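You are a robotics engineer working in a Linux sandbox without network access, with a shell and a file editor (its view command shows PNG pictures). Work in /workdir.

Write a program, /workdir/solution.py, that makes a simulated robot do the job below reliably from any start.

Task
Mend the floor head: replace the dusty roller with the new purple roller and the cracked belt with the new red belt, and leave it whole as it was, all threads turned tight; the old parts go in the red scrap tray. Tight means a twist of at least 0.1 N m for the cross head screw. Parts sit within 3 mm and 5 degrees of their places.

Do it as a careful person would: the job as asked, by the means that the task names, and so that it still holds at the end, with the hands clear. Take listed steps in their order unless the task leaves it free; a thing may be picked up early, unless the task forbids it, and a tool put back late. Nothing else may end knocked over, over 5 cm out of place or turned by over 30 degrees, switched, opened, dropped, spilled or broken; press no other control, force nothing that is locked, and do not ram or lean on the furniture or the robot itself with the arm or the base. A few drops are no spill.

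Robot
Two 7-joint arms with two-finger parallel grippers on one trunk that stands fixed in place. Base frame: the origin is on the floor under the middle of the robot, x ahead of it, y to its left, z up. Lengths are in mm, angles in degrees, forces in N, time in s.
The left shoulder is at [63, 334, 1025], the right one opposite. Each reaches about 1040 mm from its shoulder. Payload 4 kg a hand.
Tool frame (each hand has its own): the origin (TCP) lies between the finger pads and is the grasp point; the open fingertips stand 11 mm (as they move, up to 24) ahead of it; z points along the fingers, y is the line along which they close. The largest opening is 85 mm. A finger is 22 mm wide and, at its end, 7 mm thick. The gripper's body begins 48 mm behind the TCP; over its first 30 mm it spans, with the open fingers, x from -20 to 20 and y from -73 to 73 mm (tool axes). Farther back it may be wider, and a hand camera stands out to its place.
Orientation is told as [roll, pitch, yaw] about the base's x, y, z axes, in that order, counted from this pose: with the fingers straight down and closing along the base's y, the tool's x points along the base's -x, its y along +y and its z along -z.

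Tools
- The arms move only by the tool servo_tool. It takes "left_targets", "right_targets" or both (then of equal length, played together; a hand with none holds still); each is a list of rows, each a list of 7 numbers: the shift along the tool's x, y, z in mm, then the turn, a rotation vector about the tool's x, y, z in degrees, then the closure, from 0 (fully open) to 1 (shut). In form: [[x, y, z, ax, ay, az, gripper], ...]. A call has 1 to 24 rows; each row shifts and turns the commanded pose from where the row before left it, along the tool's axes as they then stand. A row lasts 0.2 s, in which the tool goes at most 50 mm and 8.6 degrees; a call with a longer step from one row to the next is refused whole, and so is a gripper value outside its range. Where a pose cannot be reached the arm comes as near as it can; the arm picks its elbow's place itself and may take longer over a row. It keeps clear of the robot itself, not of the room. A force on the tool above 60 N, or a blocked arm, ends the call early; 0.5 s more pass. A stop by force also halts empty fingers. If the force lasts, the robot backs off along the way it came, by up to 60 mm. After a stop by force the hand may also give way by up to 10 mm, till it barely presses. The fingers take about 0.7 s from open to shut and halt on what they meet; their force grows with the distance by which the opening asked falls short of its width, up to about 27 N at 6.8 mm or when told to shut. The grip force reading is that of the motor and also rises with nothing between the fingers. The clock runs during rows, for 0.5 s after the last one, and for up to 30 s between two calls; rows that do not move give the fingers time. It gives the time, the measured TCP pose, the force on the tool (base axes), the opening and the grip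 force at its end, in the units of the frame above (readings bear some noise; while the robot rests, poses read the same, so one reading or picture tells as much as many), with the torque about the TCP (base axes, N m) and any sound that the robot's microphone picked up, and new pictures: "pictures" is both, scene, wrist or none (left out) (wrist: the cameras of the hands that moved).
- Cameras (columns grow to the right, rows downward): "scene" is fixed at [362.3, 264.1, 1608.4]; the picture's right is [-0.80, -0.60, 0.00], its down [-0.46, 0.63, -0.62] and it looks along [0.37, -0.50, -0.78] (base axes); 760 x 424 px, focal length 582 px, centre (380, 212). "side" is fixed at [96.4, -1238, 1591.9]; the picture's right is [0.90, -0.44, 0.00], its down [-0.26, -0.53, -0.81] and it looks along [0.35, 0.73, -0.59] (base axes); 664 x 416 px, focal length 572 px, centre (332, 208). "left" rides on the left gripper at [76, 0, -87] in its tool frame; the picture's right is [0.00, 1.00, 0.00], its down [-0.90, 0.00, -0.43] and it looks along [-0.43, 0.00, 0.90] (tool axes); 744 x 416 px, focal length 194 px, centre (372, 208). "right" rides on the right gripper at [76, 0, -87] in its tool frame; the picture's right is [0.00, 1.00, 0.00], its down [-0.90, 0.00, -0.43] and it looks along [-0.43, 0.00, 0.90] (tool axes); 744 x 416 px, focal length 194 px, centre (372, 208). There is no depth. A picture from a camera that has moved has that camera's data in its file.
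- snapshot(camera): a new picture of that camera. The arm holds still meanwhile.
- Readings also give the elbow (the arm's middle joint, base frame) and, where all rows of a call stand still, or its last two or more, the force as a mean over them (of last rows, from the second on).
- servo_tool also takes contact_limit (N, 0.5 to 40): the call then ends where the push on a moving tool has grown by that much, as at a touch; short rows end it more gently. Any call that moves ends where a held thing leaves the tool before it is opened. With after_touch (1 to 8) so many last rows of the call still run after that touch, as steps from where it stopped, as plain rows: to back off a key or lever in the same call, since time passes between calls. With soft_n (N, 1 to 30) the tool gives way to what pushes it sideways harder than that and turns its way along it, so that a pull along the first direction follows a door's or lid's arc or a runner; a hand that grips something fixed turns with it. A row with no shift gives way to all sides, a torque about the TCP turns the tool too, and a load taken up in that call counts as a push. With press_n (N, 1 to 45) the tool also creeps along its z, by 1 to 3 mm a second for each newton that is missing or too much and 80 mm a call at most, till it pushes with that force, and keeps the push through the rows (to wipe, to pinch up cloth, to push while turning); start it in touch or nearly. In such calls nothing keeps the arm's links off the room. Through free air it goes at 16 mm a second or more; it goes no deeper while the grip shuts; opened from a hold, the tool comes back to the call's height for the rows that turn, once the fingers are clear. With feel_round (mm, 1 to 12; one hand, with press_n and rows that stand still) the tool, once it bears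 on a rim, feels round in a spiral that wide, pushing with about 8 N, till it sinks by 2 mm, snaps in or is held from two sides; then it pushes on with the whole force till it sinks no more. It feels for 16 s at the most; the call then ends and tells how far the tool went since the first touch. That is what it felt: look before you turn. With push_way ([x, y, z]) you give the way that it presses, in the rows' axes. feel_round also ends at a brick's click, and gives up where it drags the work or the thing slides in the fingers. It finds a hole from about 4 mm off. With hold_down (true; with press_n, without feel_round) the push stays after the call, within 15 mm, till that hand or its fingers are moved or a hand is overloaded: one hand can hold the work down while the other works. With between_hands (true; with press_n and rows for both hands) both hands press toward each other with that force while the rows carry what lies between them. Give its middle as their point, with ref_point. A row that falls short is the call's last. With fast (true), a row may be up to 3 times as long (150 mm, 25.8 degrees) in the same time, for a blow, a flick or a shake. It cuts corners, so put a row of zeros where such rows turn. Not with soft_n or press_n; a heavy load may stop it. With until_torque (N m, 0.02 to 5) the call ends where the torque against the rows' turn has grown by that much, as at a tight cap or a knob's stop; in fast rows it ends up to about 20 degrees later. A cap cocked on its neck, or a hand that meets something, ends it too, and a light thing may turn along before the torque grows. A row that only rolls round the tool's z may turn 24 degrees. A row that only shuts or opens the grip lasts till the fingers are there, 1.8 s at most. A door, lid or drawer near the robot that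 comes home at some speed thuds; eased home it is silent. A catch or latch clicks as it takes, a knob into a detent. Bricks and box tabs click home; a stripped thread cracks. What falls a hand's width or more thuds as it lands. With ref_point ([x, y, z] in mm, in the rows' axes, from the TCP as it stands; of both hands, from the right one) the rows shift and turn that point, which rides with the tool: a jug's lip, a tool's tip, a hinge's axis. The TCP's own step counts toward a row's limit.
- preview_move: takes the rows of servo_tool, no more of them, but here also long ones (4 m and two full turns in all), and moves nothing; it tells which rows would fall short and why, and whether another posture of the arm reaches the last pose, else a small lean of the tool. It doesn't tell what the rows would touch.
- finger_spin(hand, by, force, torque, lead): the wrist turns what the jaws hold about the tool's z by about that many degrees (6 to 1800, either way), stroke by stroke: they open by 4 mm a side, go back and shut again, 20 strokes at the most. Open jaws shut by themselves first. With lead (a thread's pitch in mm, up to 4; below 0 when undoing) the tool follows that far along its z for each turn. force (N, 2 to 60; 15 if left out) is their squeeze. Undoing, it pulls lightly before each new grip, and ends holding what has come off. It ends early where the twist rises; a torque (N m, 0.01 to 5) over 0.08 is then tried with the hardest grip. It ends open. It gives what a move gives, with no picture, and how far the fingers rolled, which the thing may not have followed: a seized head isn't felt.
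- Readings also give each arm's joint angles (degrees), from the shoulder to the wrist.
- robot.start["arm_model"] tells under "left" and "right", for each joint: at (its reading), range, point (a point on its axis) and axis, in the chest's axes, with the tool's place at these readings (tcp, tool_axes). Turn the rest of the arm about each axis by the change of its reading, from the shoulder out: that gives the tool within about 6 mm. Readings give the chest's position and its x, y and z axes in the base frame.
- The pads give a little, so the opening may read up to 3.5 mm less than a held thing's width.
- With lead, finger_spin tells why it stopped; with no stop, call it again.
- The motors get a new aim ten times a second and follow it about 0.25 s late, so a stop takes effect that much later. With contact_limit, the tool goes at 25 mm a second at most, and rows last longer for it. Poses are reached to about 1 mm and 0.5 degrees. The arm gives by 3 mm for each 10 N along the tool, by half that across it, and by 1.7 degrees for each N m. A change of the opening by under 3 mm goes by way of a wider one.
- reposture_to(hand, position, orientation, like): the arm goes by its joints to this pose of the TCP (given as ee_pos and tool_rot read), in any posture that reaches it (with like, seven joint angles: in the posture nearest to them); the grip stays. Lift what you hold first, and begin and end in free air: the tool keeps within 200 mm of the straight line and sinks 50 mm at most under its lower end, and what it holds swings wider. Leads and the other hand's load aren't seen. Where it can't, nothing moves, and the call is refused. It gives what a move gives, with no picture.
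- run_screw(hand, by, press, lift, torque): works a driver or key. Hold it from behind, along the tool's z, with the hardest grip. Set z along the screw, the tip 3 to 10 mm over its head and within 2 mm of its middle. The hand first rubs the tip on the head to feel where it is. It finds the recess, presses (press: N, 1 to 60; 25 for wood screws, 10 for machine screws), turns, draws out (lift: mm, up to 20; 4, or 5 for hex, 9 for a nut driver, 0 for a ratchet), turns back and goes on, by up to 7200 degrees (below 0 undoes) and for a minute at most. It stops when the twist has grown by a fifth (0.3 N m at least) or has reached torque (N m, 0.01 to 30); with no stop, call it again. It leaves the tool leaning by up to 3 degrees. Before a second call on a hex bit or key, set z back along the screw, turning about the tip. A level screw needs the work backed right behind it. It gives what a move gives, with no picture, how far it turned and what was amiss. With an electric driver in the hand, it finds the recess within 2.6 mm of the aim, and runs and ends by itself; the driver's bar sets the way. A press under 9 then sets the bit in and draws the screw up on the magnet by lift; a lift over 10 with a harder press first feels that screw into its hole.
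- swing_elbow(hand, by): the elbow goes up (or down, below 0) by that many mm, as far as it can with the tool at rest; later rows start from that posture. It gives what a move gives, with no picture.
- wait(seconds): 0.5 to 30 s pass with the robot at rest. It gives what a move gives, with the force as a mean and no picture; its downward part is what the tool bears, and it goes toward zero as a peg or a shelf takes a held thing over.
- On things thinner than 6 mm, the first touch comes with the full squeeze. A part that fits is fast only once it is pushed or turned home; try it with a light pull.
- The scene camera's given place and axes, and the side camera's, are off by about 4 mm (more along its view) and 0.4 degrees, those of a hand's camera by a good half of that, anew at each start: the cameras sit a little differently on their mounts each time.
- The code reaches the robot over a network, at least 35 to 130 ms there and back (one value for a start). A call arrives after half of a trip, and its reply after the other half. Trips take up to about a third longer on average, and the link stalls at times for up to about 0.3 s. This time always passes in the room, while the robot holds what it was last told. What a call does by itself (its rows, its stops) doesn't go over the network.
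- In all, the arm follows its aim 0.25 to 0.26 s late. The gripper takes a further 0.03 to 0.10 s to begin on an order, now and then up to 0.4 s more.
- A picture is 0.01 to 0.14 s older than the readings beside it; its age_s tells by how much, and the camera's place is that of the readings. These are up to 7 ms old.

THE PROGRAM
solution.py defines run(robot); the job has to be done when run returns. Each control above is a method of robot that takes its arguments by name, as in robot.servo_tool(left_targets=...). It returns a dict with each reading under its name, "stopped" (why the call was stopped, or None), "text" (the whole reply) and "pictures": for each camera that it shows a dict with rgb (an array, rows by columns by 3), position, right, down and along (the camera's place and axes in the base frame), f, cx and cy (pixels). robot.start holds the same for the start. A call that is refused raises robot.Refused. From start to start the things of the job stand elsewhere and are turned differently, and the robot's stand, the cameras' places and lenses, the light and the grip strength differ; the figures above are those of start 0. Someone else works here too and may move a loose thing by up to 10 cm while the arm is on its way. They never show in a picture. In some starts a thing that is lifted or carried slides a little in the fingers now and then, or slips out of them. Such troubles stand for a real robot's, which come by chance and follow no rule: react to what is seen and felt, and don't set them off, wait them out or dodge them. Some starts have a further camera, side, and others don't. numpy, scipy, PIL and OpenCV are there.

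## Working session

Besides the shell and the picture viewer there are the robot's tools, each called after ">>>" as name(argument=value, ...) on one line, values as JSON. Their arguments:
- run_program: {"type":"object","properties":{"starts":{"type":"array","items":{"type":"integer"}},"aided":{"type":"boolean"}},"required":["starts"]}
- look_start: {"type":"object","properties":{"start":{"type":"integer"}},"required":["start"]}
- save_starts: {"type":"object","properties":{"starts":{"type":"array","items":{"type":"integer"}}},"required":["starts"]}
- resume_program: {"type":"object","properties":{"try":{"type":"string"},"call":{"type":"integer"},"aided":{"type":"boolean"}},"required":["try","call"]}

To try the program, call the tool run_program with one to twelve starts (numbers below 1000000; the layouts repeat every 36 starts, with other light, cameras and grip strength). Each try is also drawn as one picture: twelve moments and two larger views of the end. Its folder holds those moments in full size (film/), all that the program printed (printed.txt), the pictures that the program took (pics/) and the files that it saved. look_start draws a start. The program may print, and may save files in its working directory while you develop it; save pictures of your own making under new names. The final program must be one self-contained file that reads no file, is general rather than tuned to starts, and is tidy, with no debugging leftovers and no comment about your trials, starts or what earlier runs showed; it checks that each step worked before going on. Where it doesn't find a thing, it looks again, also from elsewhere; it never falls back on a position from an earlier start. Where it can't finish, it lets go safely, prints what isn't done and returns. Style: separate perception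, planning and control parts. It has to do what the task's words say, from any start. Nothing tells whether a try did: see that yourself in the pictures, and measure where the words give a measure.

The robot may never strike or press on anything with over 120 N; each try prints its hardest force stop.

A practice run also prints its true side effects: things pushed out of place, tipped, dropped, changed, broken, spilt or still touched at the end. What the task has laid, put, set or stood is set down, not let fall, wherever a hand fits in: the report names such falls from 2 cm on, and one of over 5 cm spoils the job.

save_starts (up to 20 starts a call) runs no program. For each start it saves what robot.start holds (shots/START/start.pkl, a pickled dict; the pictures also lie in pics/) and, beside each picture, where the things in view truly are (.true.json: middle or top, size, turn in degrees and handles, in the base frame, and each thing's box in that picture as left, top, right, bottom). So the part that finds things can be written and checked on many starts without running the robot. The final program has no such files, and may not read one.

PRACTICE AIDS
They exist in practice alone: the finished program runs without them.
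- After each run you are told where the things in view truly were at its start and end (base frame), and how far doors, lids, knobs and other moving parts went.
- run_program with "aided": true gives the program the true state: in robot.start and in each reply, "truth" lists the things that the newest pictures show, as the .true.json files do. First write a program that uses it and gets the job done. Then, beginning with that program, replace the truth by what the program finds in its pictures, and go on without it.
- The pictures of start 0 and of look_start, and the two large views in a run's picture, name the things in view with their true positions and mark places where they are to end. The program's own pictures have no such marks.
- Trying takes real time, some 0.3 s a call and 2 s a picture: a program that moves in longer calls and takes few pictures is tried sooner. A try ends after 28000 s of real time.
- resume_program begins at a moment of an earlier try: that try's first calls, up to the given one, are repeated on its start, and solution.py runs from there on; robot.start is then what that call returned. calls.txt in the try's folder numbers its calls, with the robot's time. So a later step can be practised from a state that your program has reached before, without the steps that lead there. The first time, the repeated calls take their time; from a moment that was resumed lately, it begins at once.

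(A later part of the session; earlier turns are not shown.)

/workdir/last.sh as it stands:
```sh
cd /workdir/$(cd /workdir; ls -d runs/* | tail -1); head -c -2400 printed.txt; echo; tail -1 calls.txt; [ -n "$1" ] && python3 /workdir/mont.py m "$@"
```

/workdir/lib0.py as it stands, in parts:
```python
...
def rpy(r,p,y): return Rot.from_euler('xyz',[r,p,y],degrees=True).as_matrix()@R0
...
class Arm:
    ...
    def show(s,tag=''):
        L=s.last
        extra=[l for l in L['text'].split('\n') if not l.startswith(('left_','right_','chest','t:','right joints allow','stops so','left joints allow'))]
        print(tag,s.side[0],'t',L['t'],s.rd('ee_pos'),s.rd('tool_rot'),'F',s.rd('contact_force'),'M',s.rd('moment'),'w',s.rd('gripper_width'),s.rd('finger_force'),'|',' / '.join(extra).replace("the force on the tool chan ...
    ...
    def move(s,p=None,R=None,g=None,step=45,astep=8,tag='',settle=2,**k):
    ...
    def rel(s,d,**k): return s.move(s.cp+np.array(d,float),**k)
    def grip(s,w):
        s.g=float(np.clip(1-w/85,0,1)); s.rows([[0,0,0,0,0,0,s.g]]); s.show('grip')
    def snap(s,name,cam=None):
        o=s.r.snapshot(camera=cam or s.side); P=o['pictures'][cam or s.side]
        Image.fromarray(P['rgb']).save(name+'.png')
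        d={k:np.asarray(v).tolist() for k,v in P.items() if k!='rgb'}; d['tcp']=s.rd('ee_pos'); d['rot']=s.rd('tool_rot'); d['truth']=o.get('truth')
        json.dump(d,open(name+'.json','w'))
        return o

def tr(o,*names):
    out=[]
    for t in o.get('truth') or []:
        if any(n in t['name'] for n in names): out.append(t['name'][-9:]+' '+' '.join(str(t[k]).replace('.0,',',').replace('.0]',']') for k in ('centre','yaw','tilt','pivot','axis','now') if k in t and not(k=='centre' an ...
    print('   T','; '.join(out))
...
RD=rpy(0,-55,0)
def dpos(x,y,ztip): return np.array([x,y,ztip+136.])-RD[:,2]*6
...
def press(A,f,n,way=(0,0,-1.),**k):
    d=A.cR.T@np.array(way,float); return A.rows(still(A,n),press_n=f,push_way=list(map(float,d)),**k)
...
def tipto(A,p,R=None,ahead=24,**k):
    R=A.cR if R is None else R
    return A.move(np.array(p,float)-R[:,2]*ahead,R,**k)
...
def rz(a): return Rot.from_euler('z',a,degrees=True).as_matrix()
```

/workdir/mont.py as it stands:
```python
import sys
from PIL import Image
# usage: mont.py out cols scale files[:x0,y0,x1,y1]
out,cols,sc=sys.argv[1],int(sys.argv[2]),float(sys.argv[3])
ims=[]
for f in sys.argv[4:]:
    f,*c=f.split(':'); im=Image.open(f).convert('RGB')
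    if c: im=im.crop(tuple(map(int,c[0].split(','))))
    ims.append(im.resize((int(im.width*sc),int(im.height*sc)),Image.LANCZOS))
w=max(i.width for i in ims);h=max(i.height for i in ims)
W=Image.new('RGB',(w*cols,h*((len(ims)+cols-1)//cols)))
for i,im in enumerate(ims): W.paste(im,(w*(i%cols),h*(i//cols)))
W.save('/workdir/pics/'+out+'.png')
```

>>> resume_program(try="019_start26", call=166, aided=true)

```text
start 26: the program ran to its end; ended at 355 s after 36 calls; force stops 0; side effects: fh cover is still touched; picture: runs/020_start26/film.png
truly, at the start (base frame, mm): purple roller middle [552.0, -248.0, 743.0], turned -90.0 degrees; red belt middle [584.0, -435.0, 741.0], turned -90.0 degrees; yellow belt cover middle [685.0, -146.0, 767.0], turned -90.0 degrees; grey sole plate middle [685.0, -263.0, 786.0], turned -90.0 degrees; dusty roller middle [647.0, -253.0, 760.0], turned -90.0 degrees; scrap top [658.0, -570.0, 724.0], turned -90.0 degrees; electric cross screwdriver middle [829.0, -460.0, 879.0], turned -90.0 degrees; red scrap tray middle [658.0, -570.0, 732.0], turned -90.0 degrees; yellow bristle strip middle [610.0, -725.0, 785.0], turned -90.0 degrees
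truly, at the end (base frame, mm): purple roller middle [647.0, -253.0, 760.0], turned -90.0 degrees; red belt middle [676.0, -148.0, 760.0], turned -90.0 degrees; yellow belt cover middle [685.0, -146.0, 785.0], turned -90.0 degrees; grey sole plate middle [591.0, -31.0, 730.0], turned 0.0 degrees; cross head screw middle [516.0, -23.0, 726.0], turned -90.0 degrees; cross head screw middle [682.0, -24.0, 727.0], turned 0.0 degrees; cross head screw middle [533.0, 24.0, 726.0], turned 34.0 degrees; cross head screw middle [668.0, 25.0, 726.0], turned -150.0 degrees; dusty roller middle [659.0, -605.0, 742.0], turned -180.0 degrees; cracked belt middle [615.0, -562.0, 728.0], turned -94.0 degrees; scrap top [658.0, -571.0, 724.0], turned -90.0 degrees; leaflet middle [897.0, -170.0, 868.0], turned -89.0 degrees; address label middle [713.0, 250.0, 795.0], turned -90.0 degrees; blue mailer right inner wall middle [560.0, 381.0, 721.0], turned to 0.0 degrees (shut 90.0, open 0.0); way bar (green end pushed in: it drives in; red: o middle [833.0, -461.0, 828.0], slid to -5.0 (shut -5.0, open 5.0); electric cross screwdriver shaft middle [828.0, -460.0, 775.0], turned to 9805.6 degrees (shut 0.0, open 360.0)
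truly, parts that move: blue mailer right inner wall turns from 90 (shut) to 0 (open) degrees: 0 at the start, 0 to 0 on the way, 0 at the end; blue mailer right wall top turns from 90 (shut) to 0 (open) degrees: 0 at the start, 0 to 0 on the way, 0 at the end; electric cross screwdriver shaft turns from 0 (shut) to 360 (open) degrees: 9805.6 at the start, 9805.6 to 9805.6 on the way, 9805.6 at the end; way bar (green end pushed in: it drives in; red: o slides from -5 (shut) to 5 (open) mm: -5 at the start, -5 to -5 on the way, -5 at the end
pre r t 298.8 [685.2, -139.7, 824.3] [0.0, 0.1, 0.3] F [0.5, -0.1, 0.6] M [0.01, 0.0, -0.02] w 12.2 21.5 | 
(0, 4) r t 302.0 [685.6, -139.5, 816.1] [0.1, 0.0, 0.3] F [0.4, 0.2, 1.1] M [0.01, -0.03, -0.04] w 12.2 21.7 | stopped in row 7 (right hand): touch
   T elt cover [685, -142, 775] -90.0 0
(0, 2) r t 306.7 [685.6, -142.0, 813.7] [0.0, 0.0, 0.3] F [1.5, -0.7, 1.2] M [-0.06, -0.03, -0.02] w 12.2 21.5 | stopped in row 8 (right hand): touch
   T elt cover [685, -145, 773] -90.0 0
(0, 1) r t 312.2 [685.7, -142.4, 808.0] [0.0, 0.0, 0.2] F [-0.3, -0.2, 0.9] M [-0.05, -0.03, -0.05] w 12.2 21.8 | stopped in row 11 (right hand): touch
   T elt cover [685, -145, 768] -90.0 0
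(0, 0) r t 317.9 [685.8, -142.9, 808.1] [0.0, 0.0, 0.3] F [0.0, -1.0, 1.0] M [0.02, -0.01, 0.01] w 12.2 21.6 | stopped in row 11 (right hand): touch
   T elt cover [685, -146, 767] -90.0 0
(1, 0) r t 323.5 [686.3, -143.1, 808.0] [0.1, 0.0, 0.2] F [0.6, 0.9, -0.1] M [0.03, -0.01, -0.05] w 12.2 21.9 | stopped in row 11 (right hand): touch
   T elt cover [685, -146, 767] -90.0 0
(2, 0) r t 328.6 [686.6, -143.0, 813.8] [0.0, 0.1, 0.3] F [0.0, -1.6, 0.1] M [0.03, 0.02, -0.01] w 12.2 21.4 | stopped in row 8 (right hand): touch
   T elt cover [686, -146, 773] -90.0 0
(3, 0) r t 333.5 [687.7, -143.2, 814.9] [0.1, 0.1, 0.3] F [-0.5, -0.5, -0.7] M [0.0, 0.04, -0.02] w 12.2 21.9 | stopped in row 8 (right hand): touch
   T elt cover [687, -146, 774] -90.0 0
(-1, 0) r t 338.6 [685.3, -143.5, 810.1] [0.1, -0.1, 0.2] F [1.2, 1.2, -1.5] M [0.07, -0.13, -0.09] w 12.2 21.1 | stopped in row 9 (right hand): touch
   T elt cover [685, -146, 769] -90.0 0
(-2, 0) r t 343.5 [683.9, -142.7, 815.3] [0.0, -0.1, 0.3] F [-0.1, 0.0, -0.5] M [-0.02, -0.06, 0.0] w 12.2 21.3 | stopped in row 8 (right hand): touch
   T elt cover [683, -146, 774] -90.0 0
(-3, 0) r t 348.0 [682.2, -143.2, 816.2] [0.0, 0.0, 0.3] F [0.1, -0.4, 0.5] M [-0.03, -0.03, -0.04] w 12.2 21.4 | stopped in row 7 (right hand): touch
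   T elt cover [681, -146, 775] -90.0 0
(0, -1) r t 353.1 [685.3, -143.6, 808.2] [0.2, -0.1, 0.1] F [1.3, 0.1, 0.7] M [0.03, 0.01, -0.03] w 12.2 21.8 | stopped in row 10 (right hand): touch
   T elt cover [685, -146, 768] -90.0 0
```

```bash
cd /workdir; sh last.sh
```

```text
202 354.9 s servo_tool
```

```bash
cd /workdir; cat > x.py <<'E'
def run(robot):
    A=Arm(robot,'right'); B=Arm(robot,'left'); A.cR=Z; A.cp=np.array([685.5,-144,825.])
    for mode in ('soft','feel'):
      for dx,dy in ((2,0),(-3,0),(0,3),(3,3)):
        A.move([685+dx,-143+dy,825],Z)
        A.move([685+dx,-143+dy,800],step=2,contact_limit=3,settle=0)
        if mode=='soft': press(A,8,10,soft_n=1,pictures='wrist')
        else: press(A,8,3,feel_round=4,pictures='wrist')
        A.show(mode+str((dx,dy))); tr(A.last,'cover')
        A.cp=A.p; A.cR=A.R
        A.rel([0,0,825-A.cp[2]],step=5); A.cp=A.p; A.cR=A.R
E
cat lib0.py x.py > solution.py
```

```text
(no output)
```

>>> resume_program(try="020_start26", call=202, aided=true)

```text
start 26: the program ran to its end; ended at 433 s after 32 calls; force stops 0; side effects: fh cover is still touched; picture: runs/021_start26/film.png
truly, at the start (base frame, mm): purple roller middle [552.0, -248.0, 743.0], turned -90.0 degrees; red belt middle [584.0, -435.0, 741.0], turned -90.0 degrees; yellow belt cover middle [685.0, -146.0, 767.0], turned -90.0 degrees; grey sole plate middle [685.0, -263.0, 786.0], turned -90.0 degrees; dusty roller middle [647.0, -253.0, 760.0], turned -90.0 degrees; scrap top [658.0, -570.0, 724.0], turned -90.0 degrees; electric cross screwdriver middle [829.0, -460.0, 879.0], turned -90.0 degrees; red scrap tray middle [658.0, -570.0, 732.0], turned -90.0 degrees; yellow bristle strip middle [610.0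, -725.0, 785.0], turned -90.0 degrees
truly, at the end (base frame, mm): purple roller middle [647.0, -253.0, 760.0], turned -90.0 degrees; red belt middle [676.0, -148.0, 760.0], turned -90.0 degrees; yellow belt cover middle [686.0, -145.0, 785.0], turned -90.0 degrees; grey sole plate middle [591.0, -31.0, 730.0], turned 0.0 degrees; cross head screw middle [682.0, -24.0, 727.0], turned 0.0 degrees; cross head screw middle [533.0, 24.0, 726.0], turned 34.0 degrees; cross head screw middle [668.0, 25.0, 726.0], turned -150.0 degrees; dusty roller middle [659.0, -605.0, 742.0], turned -180.0 degrees; cracked belt middle [615.0, -562.0, 728.0], turned -94.0 degrees; scrap top [658.0, -571.0, 724.0], turned -90.0 degrees; leaflet middle [897.0, -170.0, 868.0], turned -89.0 degrees; address label middle [713.0, 250.0, 795.0], turned -90.0 degrees; blue mailer right inner wall middle [560.0, 381.0, 721.0], turned to 0.0 degrees (shut 90.0, open 0.0); way bar (green end pushed in: it drives in; red: o middle [833.0, -461.0, 828.0], slid to -5.0 (shut -5.0, open 5.0); electric cross screwdriver shaft middle [828.0, -460.0, 775.0], turned to 9805.6 degrees (shut 0.0, open 360.0); electric cross screwdriver middle [829.0, -462.0, 879.0], turned -90.0 degrees
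truly, parts that move: blue mailer right inner wall turns from 90 (shut) to 0 (open) degrees: 0 at the start, 0 to 0 on the way, 0 at the end; way bar (green end pushed in: it drives in; red: o slides from -5 (shut) to 5 (open) mm: -5 at the start, -5 to -5 on the way, -5 at the end; electric cross screwdriver shaft turns from 0 (shut) to 360 (open) degrees: 9805.6 at the start, 9805.6 to 9805.6 on the way, 9805.6 at the end; blue mailer right wall top turns from 90 (shut) to 0 (open) degrees: 0 at the start, 0 to 0 on the way, 0 at the end
3 21.5 | 
   T elt cover [681, -146, 775] -90.0 0
mv r t 372.9 [684.7, -141.4, 814.8] [-0.5, -0.4, 0.1] F [-0.1, -1.8, 0.4] M [-0.11, -0.04, 0.0] w 12.3 21.8 | stopped in row 8 (right hand): touch
soft(0, 3) r t 375.4 [685.7, -142.4, 807.9] [-0.1, -0.2, 0.0] F [1.0, -0.5, 7.7] M [-0.01, 0.16, 0.03] w 12.3 21.8 | 
   T elt cover [685, -145, 767] -90.0 0
mv r t 380.1 [688.9, -139.9, 816.6] [-0.2, 0.4, 0.0] F [-0.5, -1.2, 0.2] M [0.01, 0.0, -0.01] w 12.3 22.1 | stopped in row 6 (right hand): touch
soft(3, 3) r t 382.6 [689.0, -139.9, 816.1] [-0.2, -0.2, -0.3] F [1.4, 0.8, 7.8] M [0.0, -0.05, 0.0] w 12.3 21.9 | 
   T elt cover [688, -143, 775] -90.0 0
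mv r t 387.9 [686.6, -142.8, 808.4] [-0.2, 0.1, 0.1] F [0.3, -0.2, 0.7] M [0.01, 0.02, -0.08] w 12.3 21.8 | stopped in row 11 (right hand): touch
feel(2, 0) r t 405.0 [684.4, -142.7, 808.0] [0.3, -1.2, -0.3] F [12.5, -3.7, 6.7] M [-0.08, -0.2, 0.13] w 12.3 21.7 | the right tool went since the first touch: [-2.3, 0.2, -0.3]
   T elt cover [684, -145, 768] -90.0 1
mv r t 409.5 [679.1, -141.1, 820.1] [0.5, 0.5, -0.2] F [1.5, -1.1, 1.2] M [-0.08, -0.07, 0.02] w 12.3 21.9 | stopped in row 5 (right hand): touch
feel(-3, 0) r t 413.0 [683.6, -142.4, 810.9] [0.2, 1.7, 0.5] F [0.3, -1.2, 0.8] M [-0.05, -0.02, -0.01] w 12.3 22.0 | the right tool went since the first touch: [3.7, -1.9, -8.7] / stopped in row 3 (right hand): it sank and bears again, or is held from two sides; the commanded pose is now the measured one
   T elt cover [683, -145, 771] -90.0 3
mv r t 417.2 [685.5, -140.9, 820.3] [0.2, 0.3, 0.0] F [-0.7, -1.0, 0.3] M [0.01, 0.04, -0.06] w 12.3 21.8 | stopped in row 5 (right hand): touch
feel(0, 3) r t 421.0 [685.4, -141.8, 807.3] [-0.7, 0.3, 0.1] F [-0.5, 0.2, 0.7] M [-0.03, -0.02, 0.0] w 12.3 21.6 | the right tool went since the first touch: [-1.3, -0.7, -11.4] / stopped in row 3 (right hand): it sank and bears again, or is held from two sides; the commanded pose is now the measured one
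   T elt cover [685, -145, 768] -90.0 1
mv r t 425.9 [688.0, -139.3, 815.2] [0.0, 0.1, 0.2] F [-0.1, -1.2, 0.8] M [0.01, -0.01, 0.03] w 12.3 21.8 | stopped in row 7 (right hand): touch
feel(3, 3) r t 431.0 [685.4, -142.2, 807.2] [-0.2, 0.0, -0.2] F [-0.6, 0.2, -0.1] M [-0.02, 0.01, -0.02] w 12.3 22.0 | the right tool went since the first touch: [-3.4, -2.8, -8.0] / stopped in row 3 (right hand): it sank and bears again, or is held from two sides; the commanded pose is now the measured one
   T elt cover [685, -145, 767] -90.0 0
```

```bash
cd /workdir; sh last.sh | grep -v '^mv'
```

```text
soft(2, 0) r t 360.7 [686.6, -143.1, 808.1] [0.0, 0.0, 0.1] F [-1.2, -0.2, 7.2] M [-0.01, -0.2, -0.03] w 12.3 22.1 | 
   T elt cover [686, -146, 767] -90.0 0
soft(-3, 0) r t 368.1 [682.1, -143.2, 816.2] [-0.2, -0.3, 0.1] F [0.1, -1.3, 8.0] M [0.02, 0.19, 0.05] w 12.3 21.5 | 
   T elt cover [681, -146, 775] -90.0 0
234 432.8 s servo_tool
```

```bash
cd /workdir; cat > x.py <<'E'
def run(robot):
    A=Arm(robot,'right'); B=Arm(robot,'left')
    A.move([685,-143,825],Z); A.move([685,-143,800],step=2,contact_limit=3,settle=0)
    press(A,8,10,soft_n=1,pictures='wrist'); A.show('seat'); A.cp=A.p; A.cR=A.R
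    A.grip(28); A.rel([0,0,60]); tr(A.snap('a0'),'cover','belt')
    A.move([600,0,830],H,g=1-32/85); tr(A.snap('a1'),'plate','head screw')
    A.move([600,0,754.5],step=15,contact_limit=3,tag='at'); A.grip(0); tr(A.snap('a2'),'plate')
    A.rel([0,0,20],step=4); A.rel([0,0,70],step=15); tr(A.snap('a3'),'plate','head screw')
    A.move([717,-271,850],Q,step=25); tr(A.snap('a4'),'plate','head screw')
    A.move([717,-271,828],Q,step=10); tr(A.snap('a5'),'plate','head screw')
    B.last=A.last; B.move([560,-60,830],rz(-50)@rpy(0,-70,0),tag='l'); B.snap('b0'); A.last=B.last
    A.move([717,-271,800],step=2,contact_limit=3,settle=0,tag='dn'); tr(A.snap('a6'),'plate','head screw'); B.snap('b1')
E
cat lib0.py x.py > solution.py
```

```text
(no output)
```

>>> resume_program(try="021_start26", call=234, aided=true)

```text
start 26: the program ran to its end; ended at 453 s after 14 calls; force stops 0; side effects: fh cover is still touched; picture: runs/022_start26/film.png
truly, at the start (base frame, mm): purple roller middle [552.0, -248.0, 743.0], turned -90.0 degrees; red belt middle [584.0, -435.0, 741.0], turned -90.0 degrees; yellow belt cover middle [685.0, -146.0, 767.0], turned -90.0 degrees; grey sole plate middle [685.0, -263.0, 786.0], turned -90.0 degrees; dusty roller middle [647.0, -253.0, 760.0], turned -90.0 degrees; scrap top [658.0, -570.0, 724.0], turned -90.0 degrees; electric cross screwdriver middle [829.0, -460.0, 879.0], turned -90.0 degrees; red scrap tray middle [658.0, -570.0, 732.0], turned -90.0 degrees; yellow bristle strip middle [610.0, -725.0, 785.0], turned -90.0 degrees
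truly, at the end (base frame, mm): purple roller middle [647.0, -253.0, 760.0], turned -90.0 degrees; red belt middle [676.0, -148.0, 760.0], turned -90.0 degrees; yellow belt cover middle [683.0, -139.0, 828.0], turned -97.0 degrees; grey sole plate middle [591.0, -31.0, 730.0], turned 0.0 degrees; cross head screw middle [682.0, -24.0, 727.0], turned 0.0 degrees; cross head screw middle [533.0, 24.0, 726.0], turned 34.0 degrees; cross head screw middle [668.0, 25.0, 726.0], turned -150.0 degrees; dusty roller middle [659.0, -605.0, 742.0], turned -180.0 degrees; cracked belt middle [615.0, -562.0, 728.0], turned -94.0 degrees; scrap top [658.0, -571.0, 724.0], turned -90.0 degrees; leaflet middle [897.0, -170.0, 868.0], turned -89.0 degrees; address label middle [713.0, 250.0, 795.0], turned -90.0 degrees; blue mailer right inner wall middle [560.0, 381.0, 721.0], turned to 0.0 degrees (shut 90.0, open 0.0); label feeder middle [761.0, 250.0, 757.0], turned -90.0 degrees; blue mailer right wall top middle [560.0, 415.0, 721.0], turned to 0.0 degrees (shut 90.0, open 0.0); electric cross screwdriver middle [829.0, -462.0, 879.0], turned -90.0 degrees
truly, parts that move: blue mailer right inner wall turns from 90 (shut) to 0 (open) degrees: 0 at the start, 0 to 0 on the way, 0 at the end; electric cross screwdriver shaft turns from 0 (shut) to 360 (open) degrees: 9805.6 at the start, 9805.6 to 9805.6 on the way, 9805.6 at the end; blue mailer right wall top turns from 90 (shut) to 0 (open) degrees: 0 at the start, 0 to 0 on the way, 0 at the end; way bar (green end pushed in: it drives in; red: o slides from -5 (shut) to 5 (open) mm: -5 at the start, -5 to -5 on the way, -5 at the end
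mv r t 436.9 [685.2, -143.2, 806.9] [-0.2, 0.0, -0.2] F [-0.8, 0.2, -0.2] M [0.01, -0.04, -0.02] w 12.3 21.1 | stopped in row 12 (right hand): touch
seat r t 439.4 [685.6, -143.2, 806.9] [0.1, 0.0, -0.1] F [0.3, -0.3, 8.4] M [0.0, 0.0, 0.01] w 12.3 21.5 | 
grip r t 440.8 [685.4, -143.3, 806.8] [0.1, 0.1, -0.1] F [-0.4, -0.6, 0.2] M [0.0, 0.0, 0.0] w 28.1 0.0 | 
   T elt cover [685, -146, 767] -90.0 0; cked belt [615, -562, 728] -94.0 90
   T ole plate [591, -31, 730] 0.0 4; ead screw [682, -24, 727] 0.0 0; ead screw [533, 24, 726] 34.0 0; ead screw [668, 25, 726] -150.0 0
at r t 448.2 [681.8, -137.3, 805.9] [-0.4, 0.3, -7.8] F [-0.8, 1.1, 0.7] M [0.01, 0.0, 0.02] w 32.1 0.0 | stopped in row 5 (right hand): touch
grip r t 449.5 [681.8, -140.3, 808.4] [-0.8, 0.3, -7.3] F [-2.1, -4.0, 3.1] M [-0.19, 0.03, 0.38] w 14.9 21.9 | 
   T ole plate [591, -31, 730] 0.0 4
SHORT r t 453.0 [681.2, -136.0, 868.7] [-0.2, 0.3, -7.4] F [-1.2, 0.2, -0.4] M [0.0, 0.02, 0.01] w 12.0 21.5 | right hand out of reach, approached as far as the arm can: row 4 (row 4: joint 7 at its end (1 is at the shoulder); short by 14.0 mm and 0.0 degrees)
```

```bash
cd /workdir; sh last.sh 2 1 a1.png a3.png a4.png a6.png b0.png b1.png
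```

```text
248 453.0 s servo_toolTraceback (most recent call last):
  File "/workdir/mont.py", line 7, in <module>
    f,*c=f.split(':'); im=Image.open(f).convert('RGB')
                          ~~~~~~~~~~^^^
    fp = builtins.open(filename, "rb")
FileNotFoundError: [Errno 2] No such file or directory: 'a3.png'
```

View /workdir/pics/m.png

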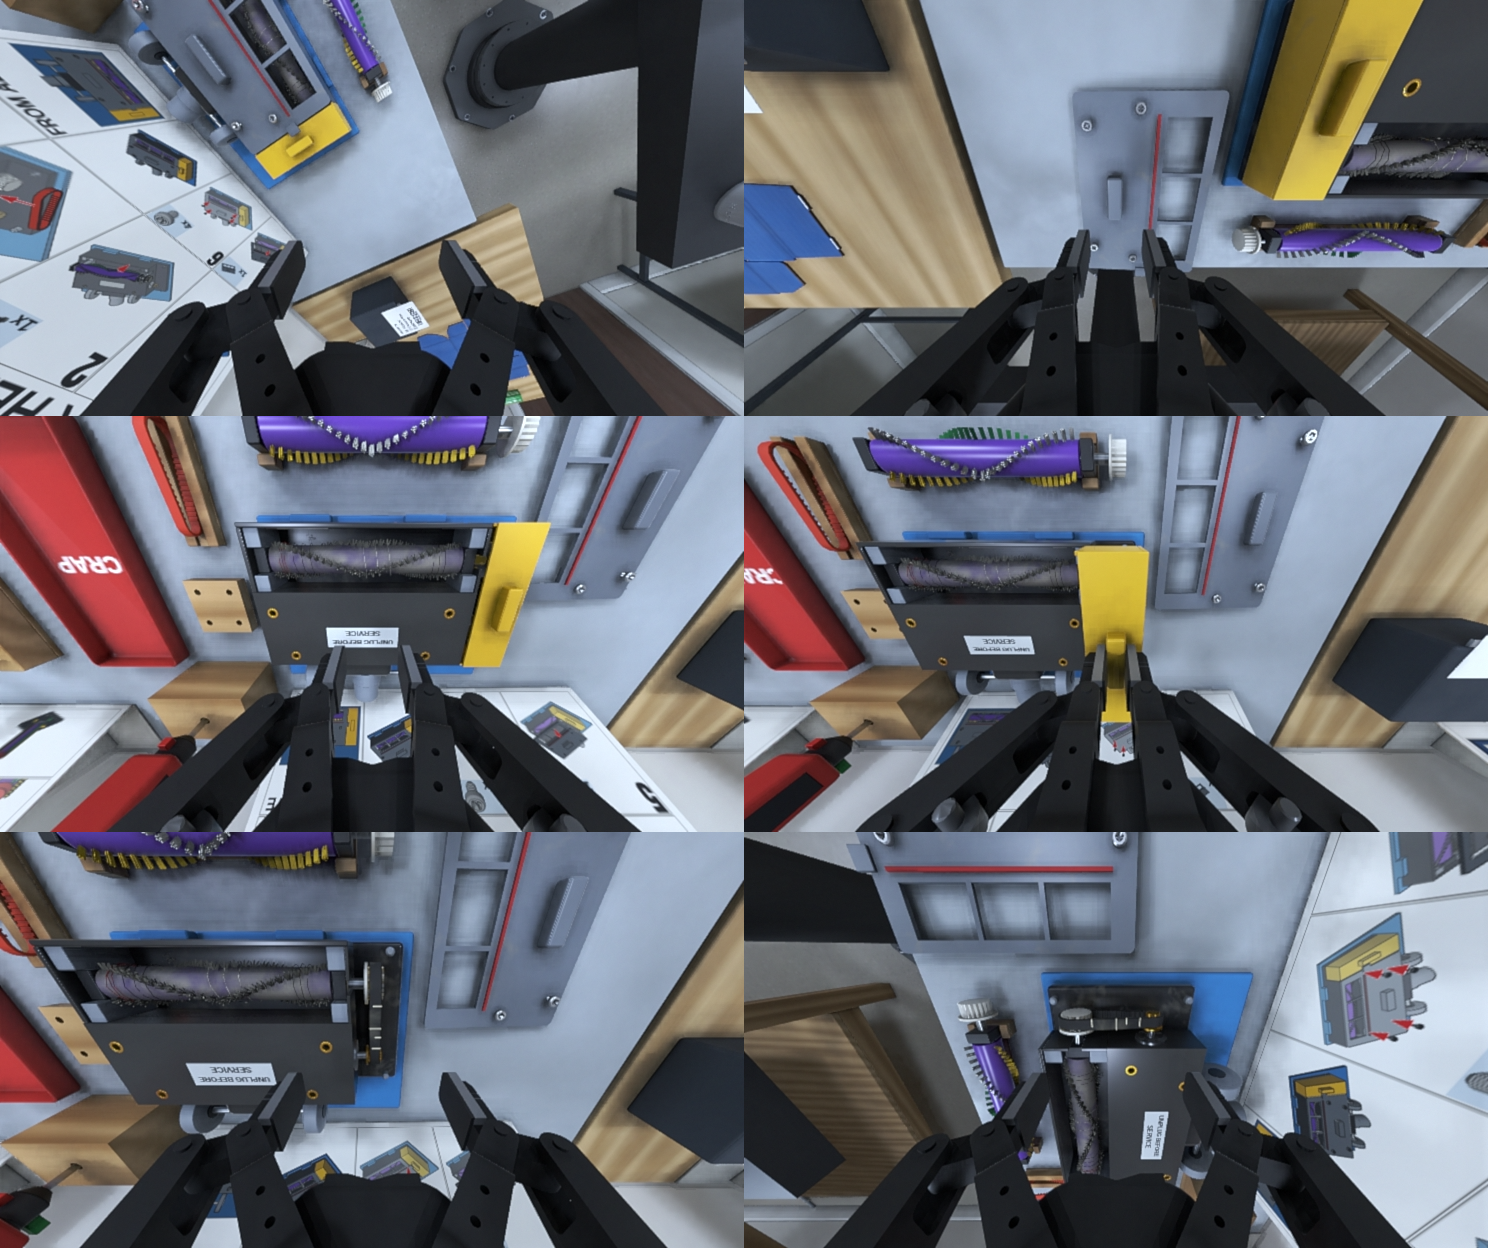

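```bash
cd /workdir; sed -i 's|    A.move(\[600,0,830\],H,g=1-32/85)|    A.move([640,-70,860],Q); A.move([600,0,830],H,g=1-32/85)|' x.py; cat lib0.py x.py > solution.py
```

```text
(no output)
```

>>> resume_program(try="021_start26", call=234, aided=true)

```text
start 26: the program ran to its end; ended at 472 s after 24 calls; force stops 0; side effects: fh sole is still touched; picture: runs/023_start26/film.png
truly, at the start (base frame, mm): purple roller middle [552.0, -248.0, 743.0], turned -90.0 degrees; red belt middle [584.0, -435.0, 741.0], turned -90.0 degrees; yellow belt cover middle [685.0, -146.0, 767.0], turned -90.0 degrees; grey sole plate middle [685.0, -263.0, 786.0], turned -90.0 degrees; dusty roller middle [647.0, -253.0, 760.0], turned -90.0 degrees; scrap top [658.0, -570.0, 724.0], turned -90.0 degrees; electric cross screwdriver middle [829.0, -460.0, 879.0], turned -90.0 degrees; red scrap tray middle [658.0, -570.0, 732.0], turned -90.0 degrees; yellow bristle strip middle [610.0, -725.0, 785.0], turned -90.0 degrees
truly, at the end (base frame, mm): purple roller middle [647.0, -253.0, 760.0], turned -90.0 degrees; yellow belt cover middle [685.0, -146.0, 767.0], turned -90.0 degrees; grey sole plate middle [685.0, -263.0, 786.0], turned -90.0 degrees; cross head screw middle [693.0, -354.0, 786.0], turned -90.0 degrees; cross head screw middle [741.0, -340.0, 786.0], turned 125.0 degrees; dusty roller middle [659.0, -605.0, 742.0], turned -180.0 degrees; cracked belt middle [615.0, -562.0, 728.0], turned -94.0 degrees; scrap top [658.0, -571.0, 724.0], turned -90.0 degrees; leaflet middle [897.0, -170.0, 868.0], turned -89.0 degrees; electric cross screwdriver middle [829.0, -462.0, 879.0], turned -90.0 degrees; red scrap tray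 middle [658.0, -571.0, 732.0], turned -90.0 degrees; address label middle [713.0, 250.0, 795.0], turned -90.0 degrees; label feeder middle [761.0, 250.0, 757.0], turned -90.0 degrees
truly, parts that move: blue mailer right inner wall turns from 90 (shut) to 0 (open) degrees: 0 at the start, 0 to 0 on the way, 0 at the end; electric cross screwdriver shaft turns from 0 (shut) to 360 (open) degrees: 9805.6 at the start, 9805.6 to 9805.6 on the way, 9805.6 at the end; blue mailer right wall top turns from 90 (shut) to 0 (open) degrees: 0 at the start, 0 to 0 on the way, 0 at the end; way bar (green end pushed in: it drives in; red: o slides from -5 (shut) to 5 (open) mm: -5 at the start, -5 to -5 on the way, -5 at the end; blue mailer right outer wall turns from 90 (shut) to 0 (open) degrees: -0 at the start, -0 to -0 on the way, -0 at the end; blue mailer right front ear turns from 90 (shut) to 0 (open) degrees: -0 at the start, -0 to -0 on the way, -0 at the end
mv r t 436.9 [685.2, -143.2, 806.9] [-0.2, 0.0, -0.2] F [-0.8, 0.2, -0.2] M [0.01, -0.04, -0.02] w 12.3 21.1 | stopped in row 12 (right hand): touch
seat r t 439.4 [685.6, -143.2, 806.9] [0.1, 0.0, -0.1] F [0.3, -0.3, 8.4] M [0.0, 0.0, 0.01] w 12.3 21.5 | 
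grip r t 440.8 [685.4, -143.3, 806.8] [0.1, 0.1, -0.1] F [-0.4, -0.6, 0.2] M [0.0, 0.0, 0.0] w 28.1 0.0 | 
   T elt cover [685, -146, 767] -90.0 0; cked belt [615, -562, 728] -94.0 90
   T ole plate [591, -31, 730] 0.0 4; ead screw [516, -23, 726] -90.0 0; ead screw [682, -24, 727] 0.0 0; ead screw [533, 24, 726] 34.0 0; ead screw [668, 25, 726] -150.0 0
at r t 453.0 [598.4, 0.7, 750.8] [0.4, -0.4, 180.0] F [-0.8, -0.3, 0.7] M [-0.01, 0.01, -0.01] w 32.0 0.2 | stopped in row 7 (right hand): touch
grip r t 454.4 [598.8, 0.7, 751.5] [0.6, -0.3, -180.0] F [1.3, -0.5, 2.1] M [-0.14, 0.01, 0.01] w 16.5 20.9 | 
   T ole plate [592, -30, 730] 0.0 3
   T ole plate [591, -29, 819] 0.0 3; ead screw [683, -20, 814] 0.0 3; ead screw [533, 27, 812] 34.0 3; ead screw [668, 27, 812] -148.0 3
   T ole plate [686, -263, 821] -90.0 1; ead screw [695, -355, 818] -90.0 1; ead screw [741, -205, 815] -55.0 1; ead screw [743, -340, 817] 123.0 1
   T ole plate [685, -263, 802] -90.0 1; ead screw [695, -355, 799] -90.0 1; ead screw [741, -205, 796] -55.0 1; ead screw [743, -340, 798] 123.0 1
l l t 468.9 [560.6, -59.9, 830.1] [-0.2, -69.9, -50.0] F [1.1, -0.5, 0.2] M [0.01, 0.02, -0.04] w 44.6 0.1 | 
dn r t 471.7 [715.4, -269.9, 814.4] [0.4, 0.0, 90.2] F [-0.7, 0.1, -1.9] M [0.0, -0.01, -0.01] w 16.1 21.7 | stopped in row 10 (right hand): touch
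   T ole plate [685, -263, 786] -90.0 0; ead screw [693, -354, 786] -90.0 0; ead screw [741, -340, 786] 125.0 0
```

```bash
cd /workdir; sh last.sh 2 1 a1.png a3.png a4.png a6.png b0.png b1.png
```

```text
258 471.9 s snapshot
```

View /workdir/pics/m.png

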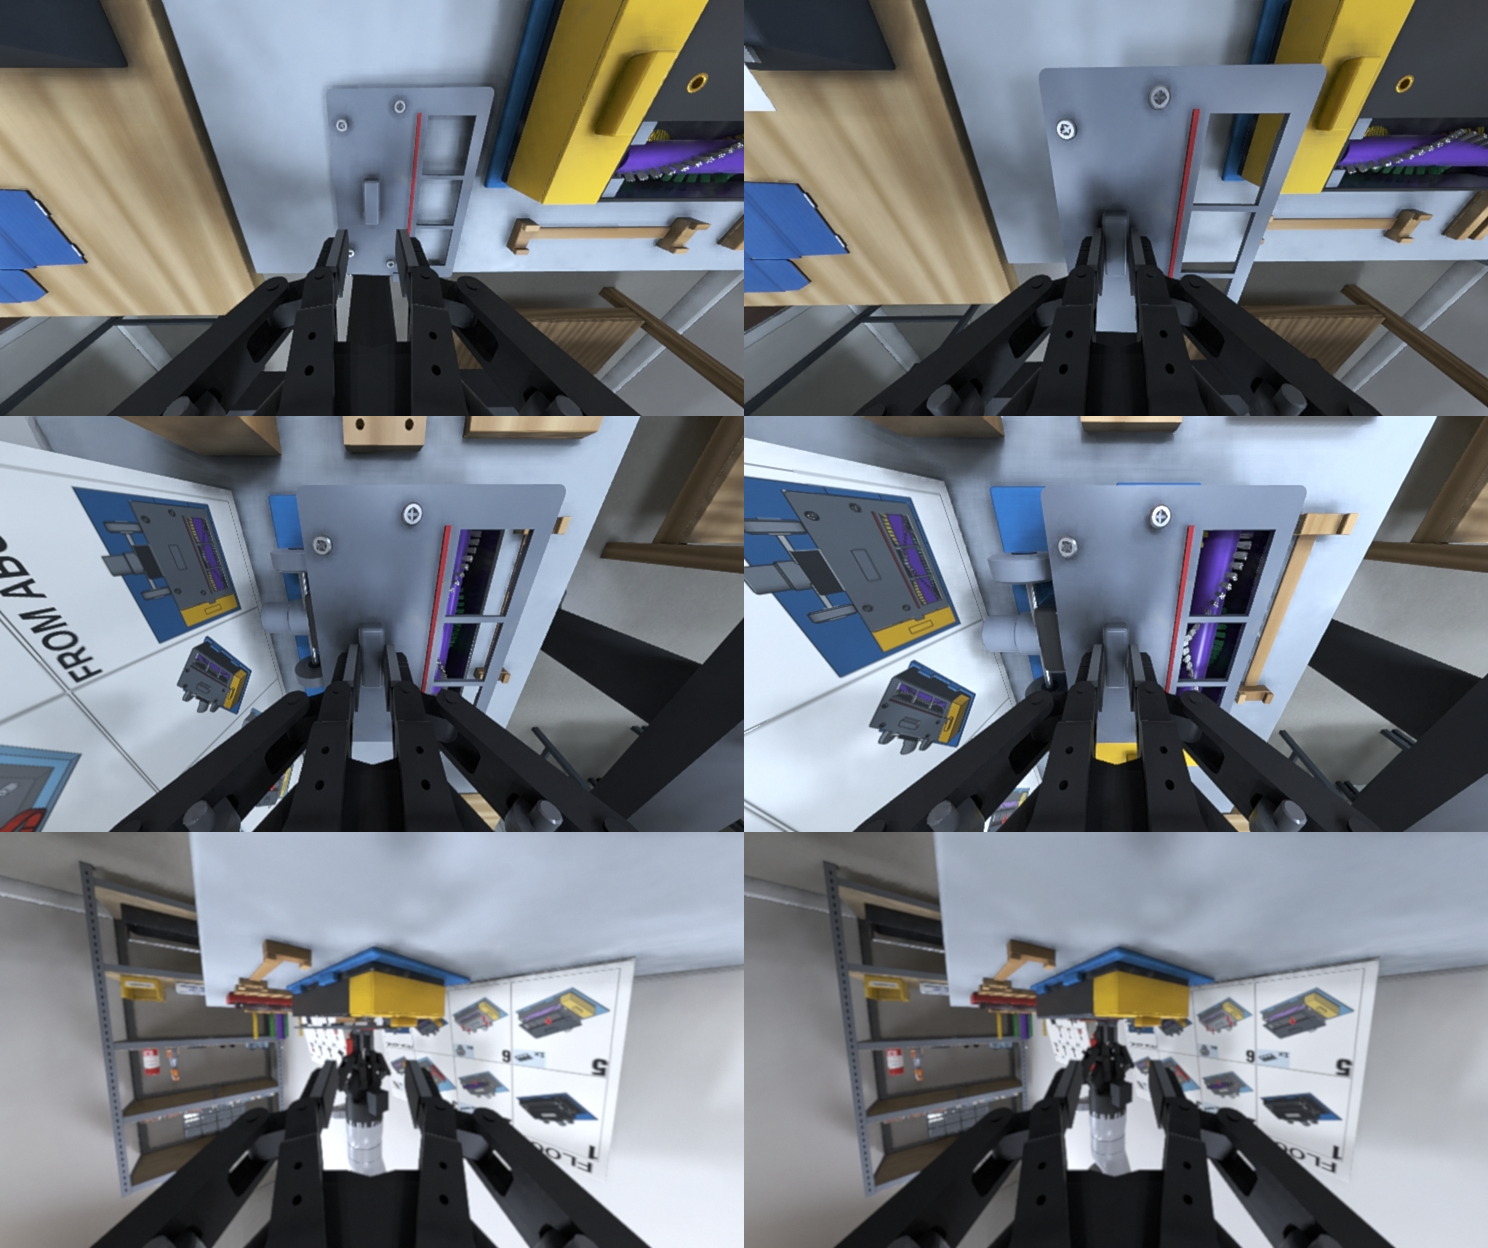

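```bash
cd /workdir; cat > x.py <<'E'
def run(robot):
    A=Arm(robot,'right'); B=Arm(robot,'left')
    B.move([400,200,1000],Z); A.last=B.last
    A.grip(35); A.rel([0,0,60]); tr(A.snap('a0'),'plate','head screw')
    A.move([680,-400,950],Z,g=0); A.move([700,-460,950],RD)
    A.move(dpos(829,-462,726)-RD[:,2]*60); A.snap('a1')
    A.move(dpos(829,-462,726),step=20,tag='at'); A.grip(0)
    A.move(dpos(829,-461,815),step=15,tag='up'); o=A.snap('a2'); tr(o,'shaft','way bar','driver'); print([t for t in o['truth'] if 'way' in t['name']])
    R=rz(70)@RD
    A.move([700,-330,1000],rz(30)@RD); A.move([620,-150,1000],R,tag='show')
    RL=rz(-110)@rpy(0,-75,0); u=rz(70)@[1,0,0]; bar=A.cp+R[:,2]*6+[0,0,-34]
    B.last=A.last; tipto(B,bar+u*120,RL,g=1,tag='l'); o=B.snap('b0'); tr(o,'shaft','way bar','driver')
    tipto(B,bar+u*50,RL,tag='l'); B.snap('b1'); A.snap('a3')
    tipto(B,bar+u*5,RL,step=3,contact_limit=6,settle=0,tag='push'); o=B.snap('b2'); tr(o,'shaft','way bar','driver')
    tipto(B,bar+u*100,RL,tag='l'); o=B.snap('b3'); tr(o,'shaft','way bar','driver'); A.snap('a4')
E
cat lib0.py x.py > solution.py
```

```text
(no output)
```

>>> resume_program(try="023_start26", call=256, aided=true)

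```text
start 26: the program ran to its end; ended at 500 s after 15 calls; force stops 0; side effects: fh driver power is still touched; picture: runs/024_start26/film.png
truly, at the start (base frame, mm): purple roller middle [552.0, -248.0, 743.0], turned -90.0 degrees; red belt middle [584.0, -435.0, 741.0], turned -90.0 degrees; yellow belt cover middle [685.0, -146.0, 767.0], turned -90.0 degrees; grey sole plate middle [685.0, -263.0, 786.0], turned -90.0 degrees; dusty roller middle [647.0, -253.0, 760.0], turned -90.0 degrees; scrap top [658.0, -570.0, 724.0], turned -90.0 degrees; electric cross screwdriver middle [829.0, -460.0, 879.0], turned -90.0 degrees; red scrap tray middle [658.0, -570.0, 732.0], turned -90.0 degrees; yellow bristle strip middle [610.0, -725.0, 785.0], turned -90.0 degrees
truly, at the end (base frame, mm): purple roller middle [647.0, -253.0, 760.0], turned -90.0 degrees; yellow belt cover middle [685.0, -146.0, 767.0], turned -90.0 degrees; grey sole plate middle [591.0, -29.0, 730.0], turned 0.0 degrees; cross head screw middle [517.0, -22.0, 726.0], turned -90.0 degrees; cross head screw middle [683.0, -22.0, 726.0], turned 0.0 degrees; cross head screw middle [531.0, 28.0, 727.0], turned 32.0 degrees; cross head screw middle [666.0, 27.0, 726.0], turned -141.0 degrees; dusty roller middle [659.0, -605.0, 742.0], turned -180.0 degrees; cracked belt middle [615.0, -562.0, 728.0], turned -94.0 degrees; scrap top [658.0, -571.0, 724.0], turned -90.0 degrees; electric cross screwdriver middle [622.0, -146.0, 1012.0], turned -20.0 degrees; way bar (green end pushed in: it drives in; red: o middle [623.0, -142.0, 962.0], slid to -5.0 (shut -5.0, open 5.0); electric cross screwdriver shaft middle [621.0, -147.0, 909.0], turned to 9805.6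 degrees (shut 0.0, open 360.0); address label middle [713.0, 250.0, 795.0], turned -90.0 degrees; leaflet middle [897.0, -170.0, 868.0], turned -89.0 degrees; label feeder middle [761.0, 250.0, 757.0], turned -90.0 degrees
truly, parts that move: blue mailer right inner wall turns from 90 (shut) to 0 (open) degrees: 0 at the start, 0 to 0 on the way, 0 at the end; electric cross screwdriver shaft turns from 0 (shut) to 360 (open) degrees: 9805.6 at the start, 9805.6 to 9805.6 on the way, 9805.6 at the end; blue mailer right wall top turns from 90 (shut) to 0 (open) degrees: 0 at the start, 0 to 0 on the way, 0 at the end; blue mailer right outer wall turns from 90 (shut) to 0 (open) degrees: -0 at the start, -0 to -0 on the way, -0 at the end; blue mailer right front ear turns from 90 (shut) to 0 (open) degrees: -0 at the start, -0 to -0 on the way, -0 at the end; way bar (green end pushed in: it drives in; red: o slides from -5 (shut) to 5 (open) mm: -5 at the start, -5 to -5 on the way, -5 at the end
grip r t 477.8 [715.1, -269.7, 803.8] [0.4, 0.3, 89.8] F [-0.7, 0.2, -0.4] M [-0.05, -0.02, 0.03] w 34.8 0.0 | 
   T ole plate [591, -29, 730] 0.0 4; ead screw [683, -22, 726] 0.0 0; ead screw [531, 28, 727] 32.0 44; ead screw [666, 27, 726] -141.0 33
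at r t 488.8 [825.2, -461.5, 865.8] [0.1, -55.1, -0.1] F [-1.0, 0.5, 0.1] M [-0.01, 0.02, 0.01] w 85.5 0.0 | 
grip r t 490.6 [825.1, -461.5, 866.1] [0.1, -55.1, -0.2] F [0.1, -0.9, 0.1] M [0.01, -0.04, -0.01] w 41.8 21.7 | 
up r t 492.8 [821.9, -460.8, 954.9] [0.1, -55.1, -0.2] F [0.4, -0.4, -3.1] M [0.01, -0.02, 0.01] w 41.8 21.8 | 
   T rewdriver [826, -461, 968] -90.0 1; n; red: o [831, -460, 917] [-1, 0, 0] -5.0; ver shaft [825, -459, 815] [0, -0.01, 1] 9805.6
[{'name': 'way bar (green end pushed in: it drives in; red: o', 'centre': [831.0, -460.0, 917.0], 'moves': 'slides', 'axis': [-1.0, 0.0, 0.0], 'now': -5.0, 'shut_open': [-5.0, 5.0]}]
show r t 496.9 [619.9, -150.0, 999.4] [-0.4, -54.8, 70.1] F [0.3, -0.5, -3.4] M [0.02, -0.03, -0.05] w 41.8 21.7 | 
SHORT l t 500.2 [572.3, 66.8, 979.6] [-27.5, -46.2, -50.5] F [-0.4, -0.5, -0.2] M [0.0, -0.02, -0.01] w 0.2 18.1 | left hand out of reach, approached as far as the arm can: row 11 (row 11: joint 7 at its end (1 is at the shoulder); short by 18.0 mm and 7.0 degrees)
```

```bash
cd /workdir; sh last.sh 2 1 a1.png a3.png a4.png b0.png b1.png b2.png
```

```text
271 500.2 s servo_toolTraceback (most recent call last):
  File "/workdir/mont.py", line 7, in <module>
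    f,*c=f.split(':'); im=Image.open(f).convert('RGB')
                          ~~~~~~~~~~^^^
    fp = builtins.open(filename, "rb")
FileNotFoundError: [Errno 2] No such file or directory: 'a3.png'
```

View /workdir/pics/m.png

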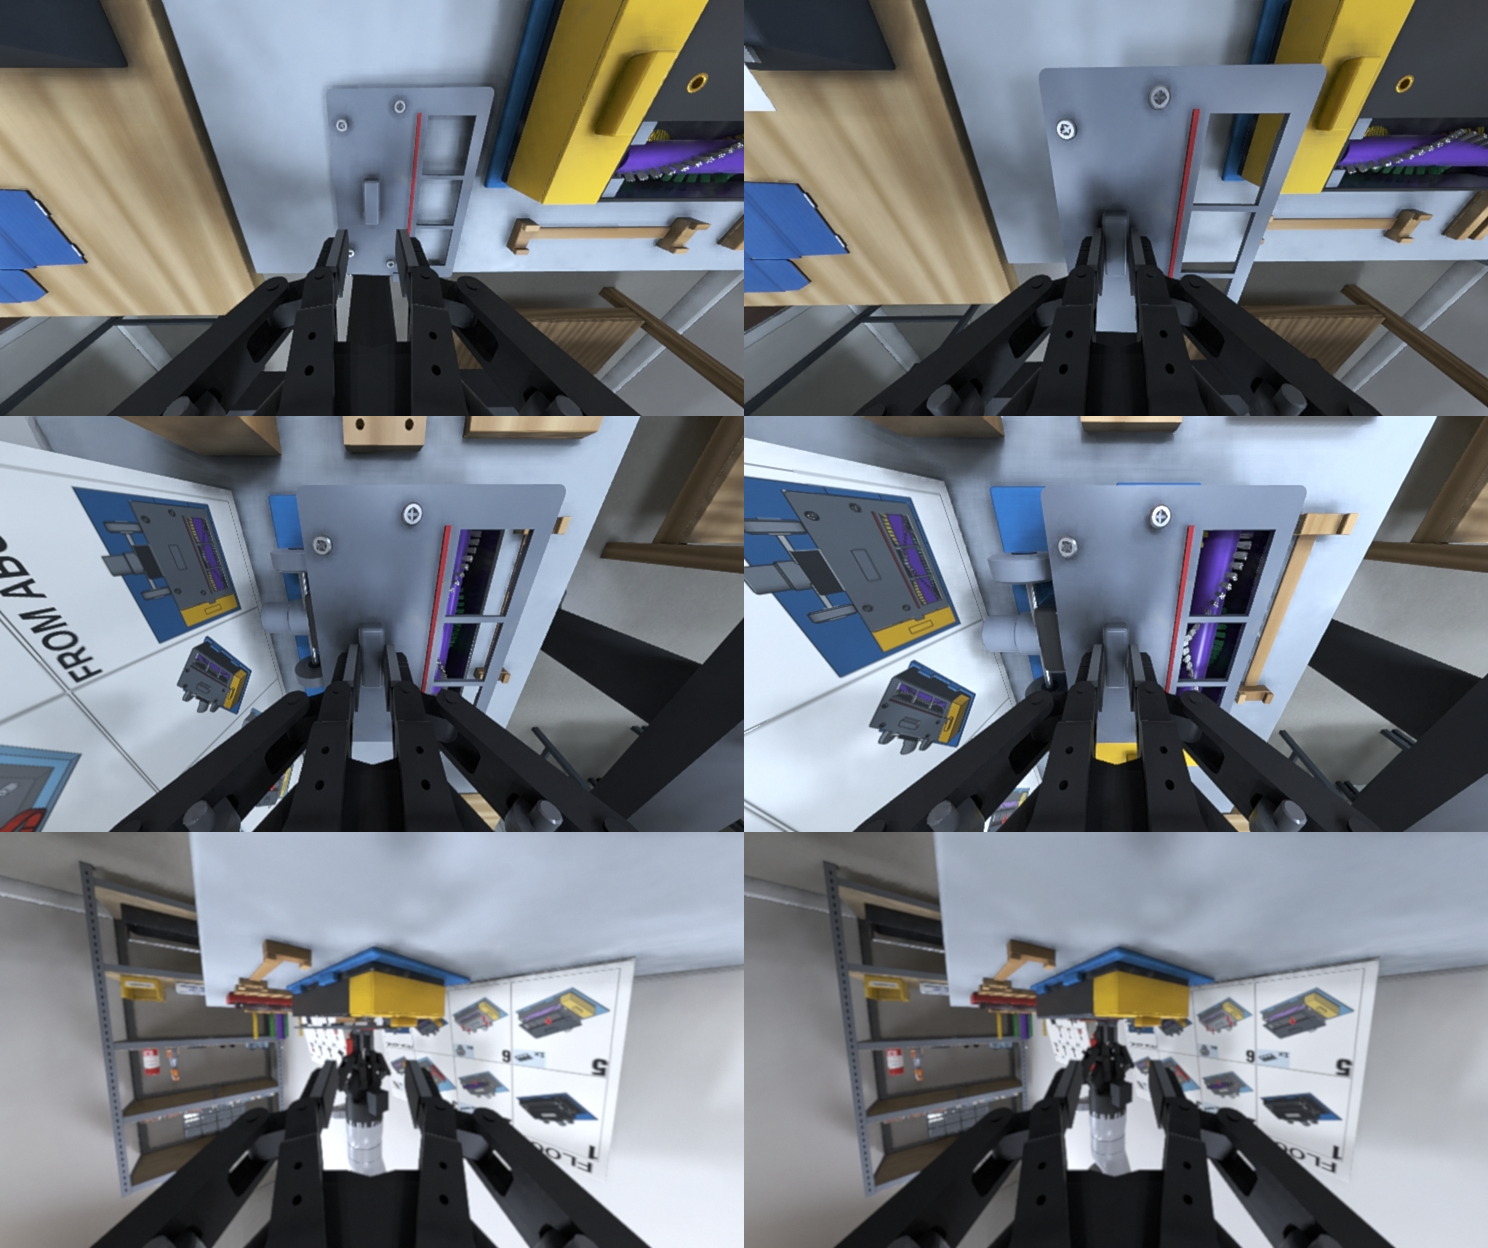

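```bash
cd /workdir; ls runs/024_start26/film; sed -n 240,262p runs/024_start26/calls.txt; sed -n 240,258p runs/023_start26/calls.txt; python3 mont.py m 2 1 runs/024_start26/a1.png runs/024_start26/a2.png $(ls runs/024_start26/film/* | tail -2)
```

```text
00_431s.png
01_431s.png
02_454s.png
03_454s.png
04_454s.png
05_454s.png
06_479s.png
07_479s.png
08_479s.png
09_479s.png
10_500s.png
11_500s.png
240 442.2 s snapshot
241 445.7 s servo_tool
242 449.0 s servo_tool
243 449.1 s snapshot
244 453.0 s servo_tool
245 454.4 s servo_tool
246 454.4 s snapshot
247 456.8 s servo_tool
248 458.8 s servo_tool
249 458.8 s snapshot
250 462.3 s servo_tool
251 462.3 s snapshot
252 464.0 s servo_tool
253 464.1 s snapshot
254 469.1 s servo_tool
255 469.2 s snapshot
256 472.9 s servo_tool
257 476.6 s servo_tool
258 477.8 s servo_tool
259 479.1 s servo_tool
260 479.1 s snapshot
261 482.7 s servo_tool
262 485.5 s servo_tool
240 442.2 s snapshot
241 445.7 s servo_tool
242 449.0 s servo_tool
243 449.1 s snapshot
244 453.0 s servo_tool
245 454.4 s servo_tool
246 454.4 s snapshot
247 456.5 s servo_tool
248 458.5 s servo_tool
249 458.5 s snapshot
250 462.0 s servo_tool
251 462.1 s snapshot
252 463.7 s servo_tool
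253 463.8 s snapshot
254 468.9 s servo_tool
255 468.9 s snapshot
256 471.7 s servo_tool
257 471.7 s snapshot
258 471.9 s snapshot
```

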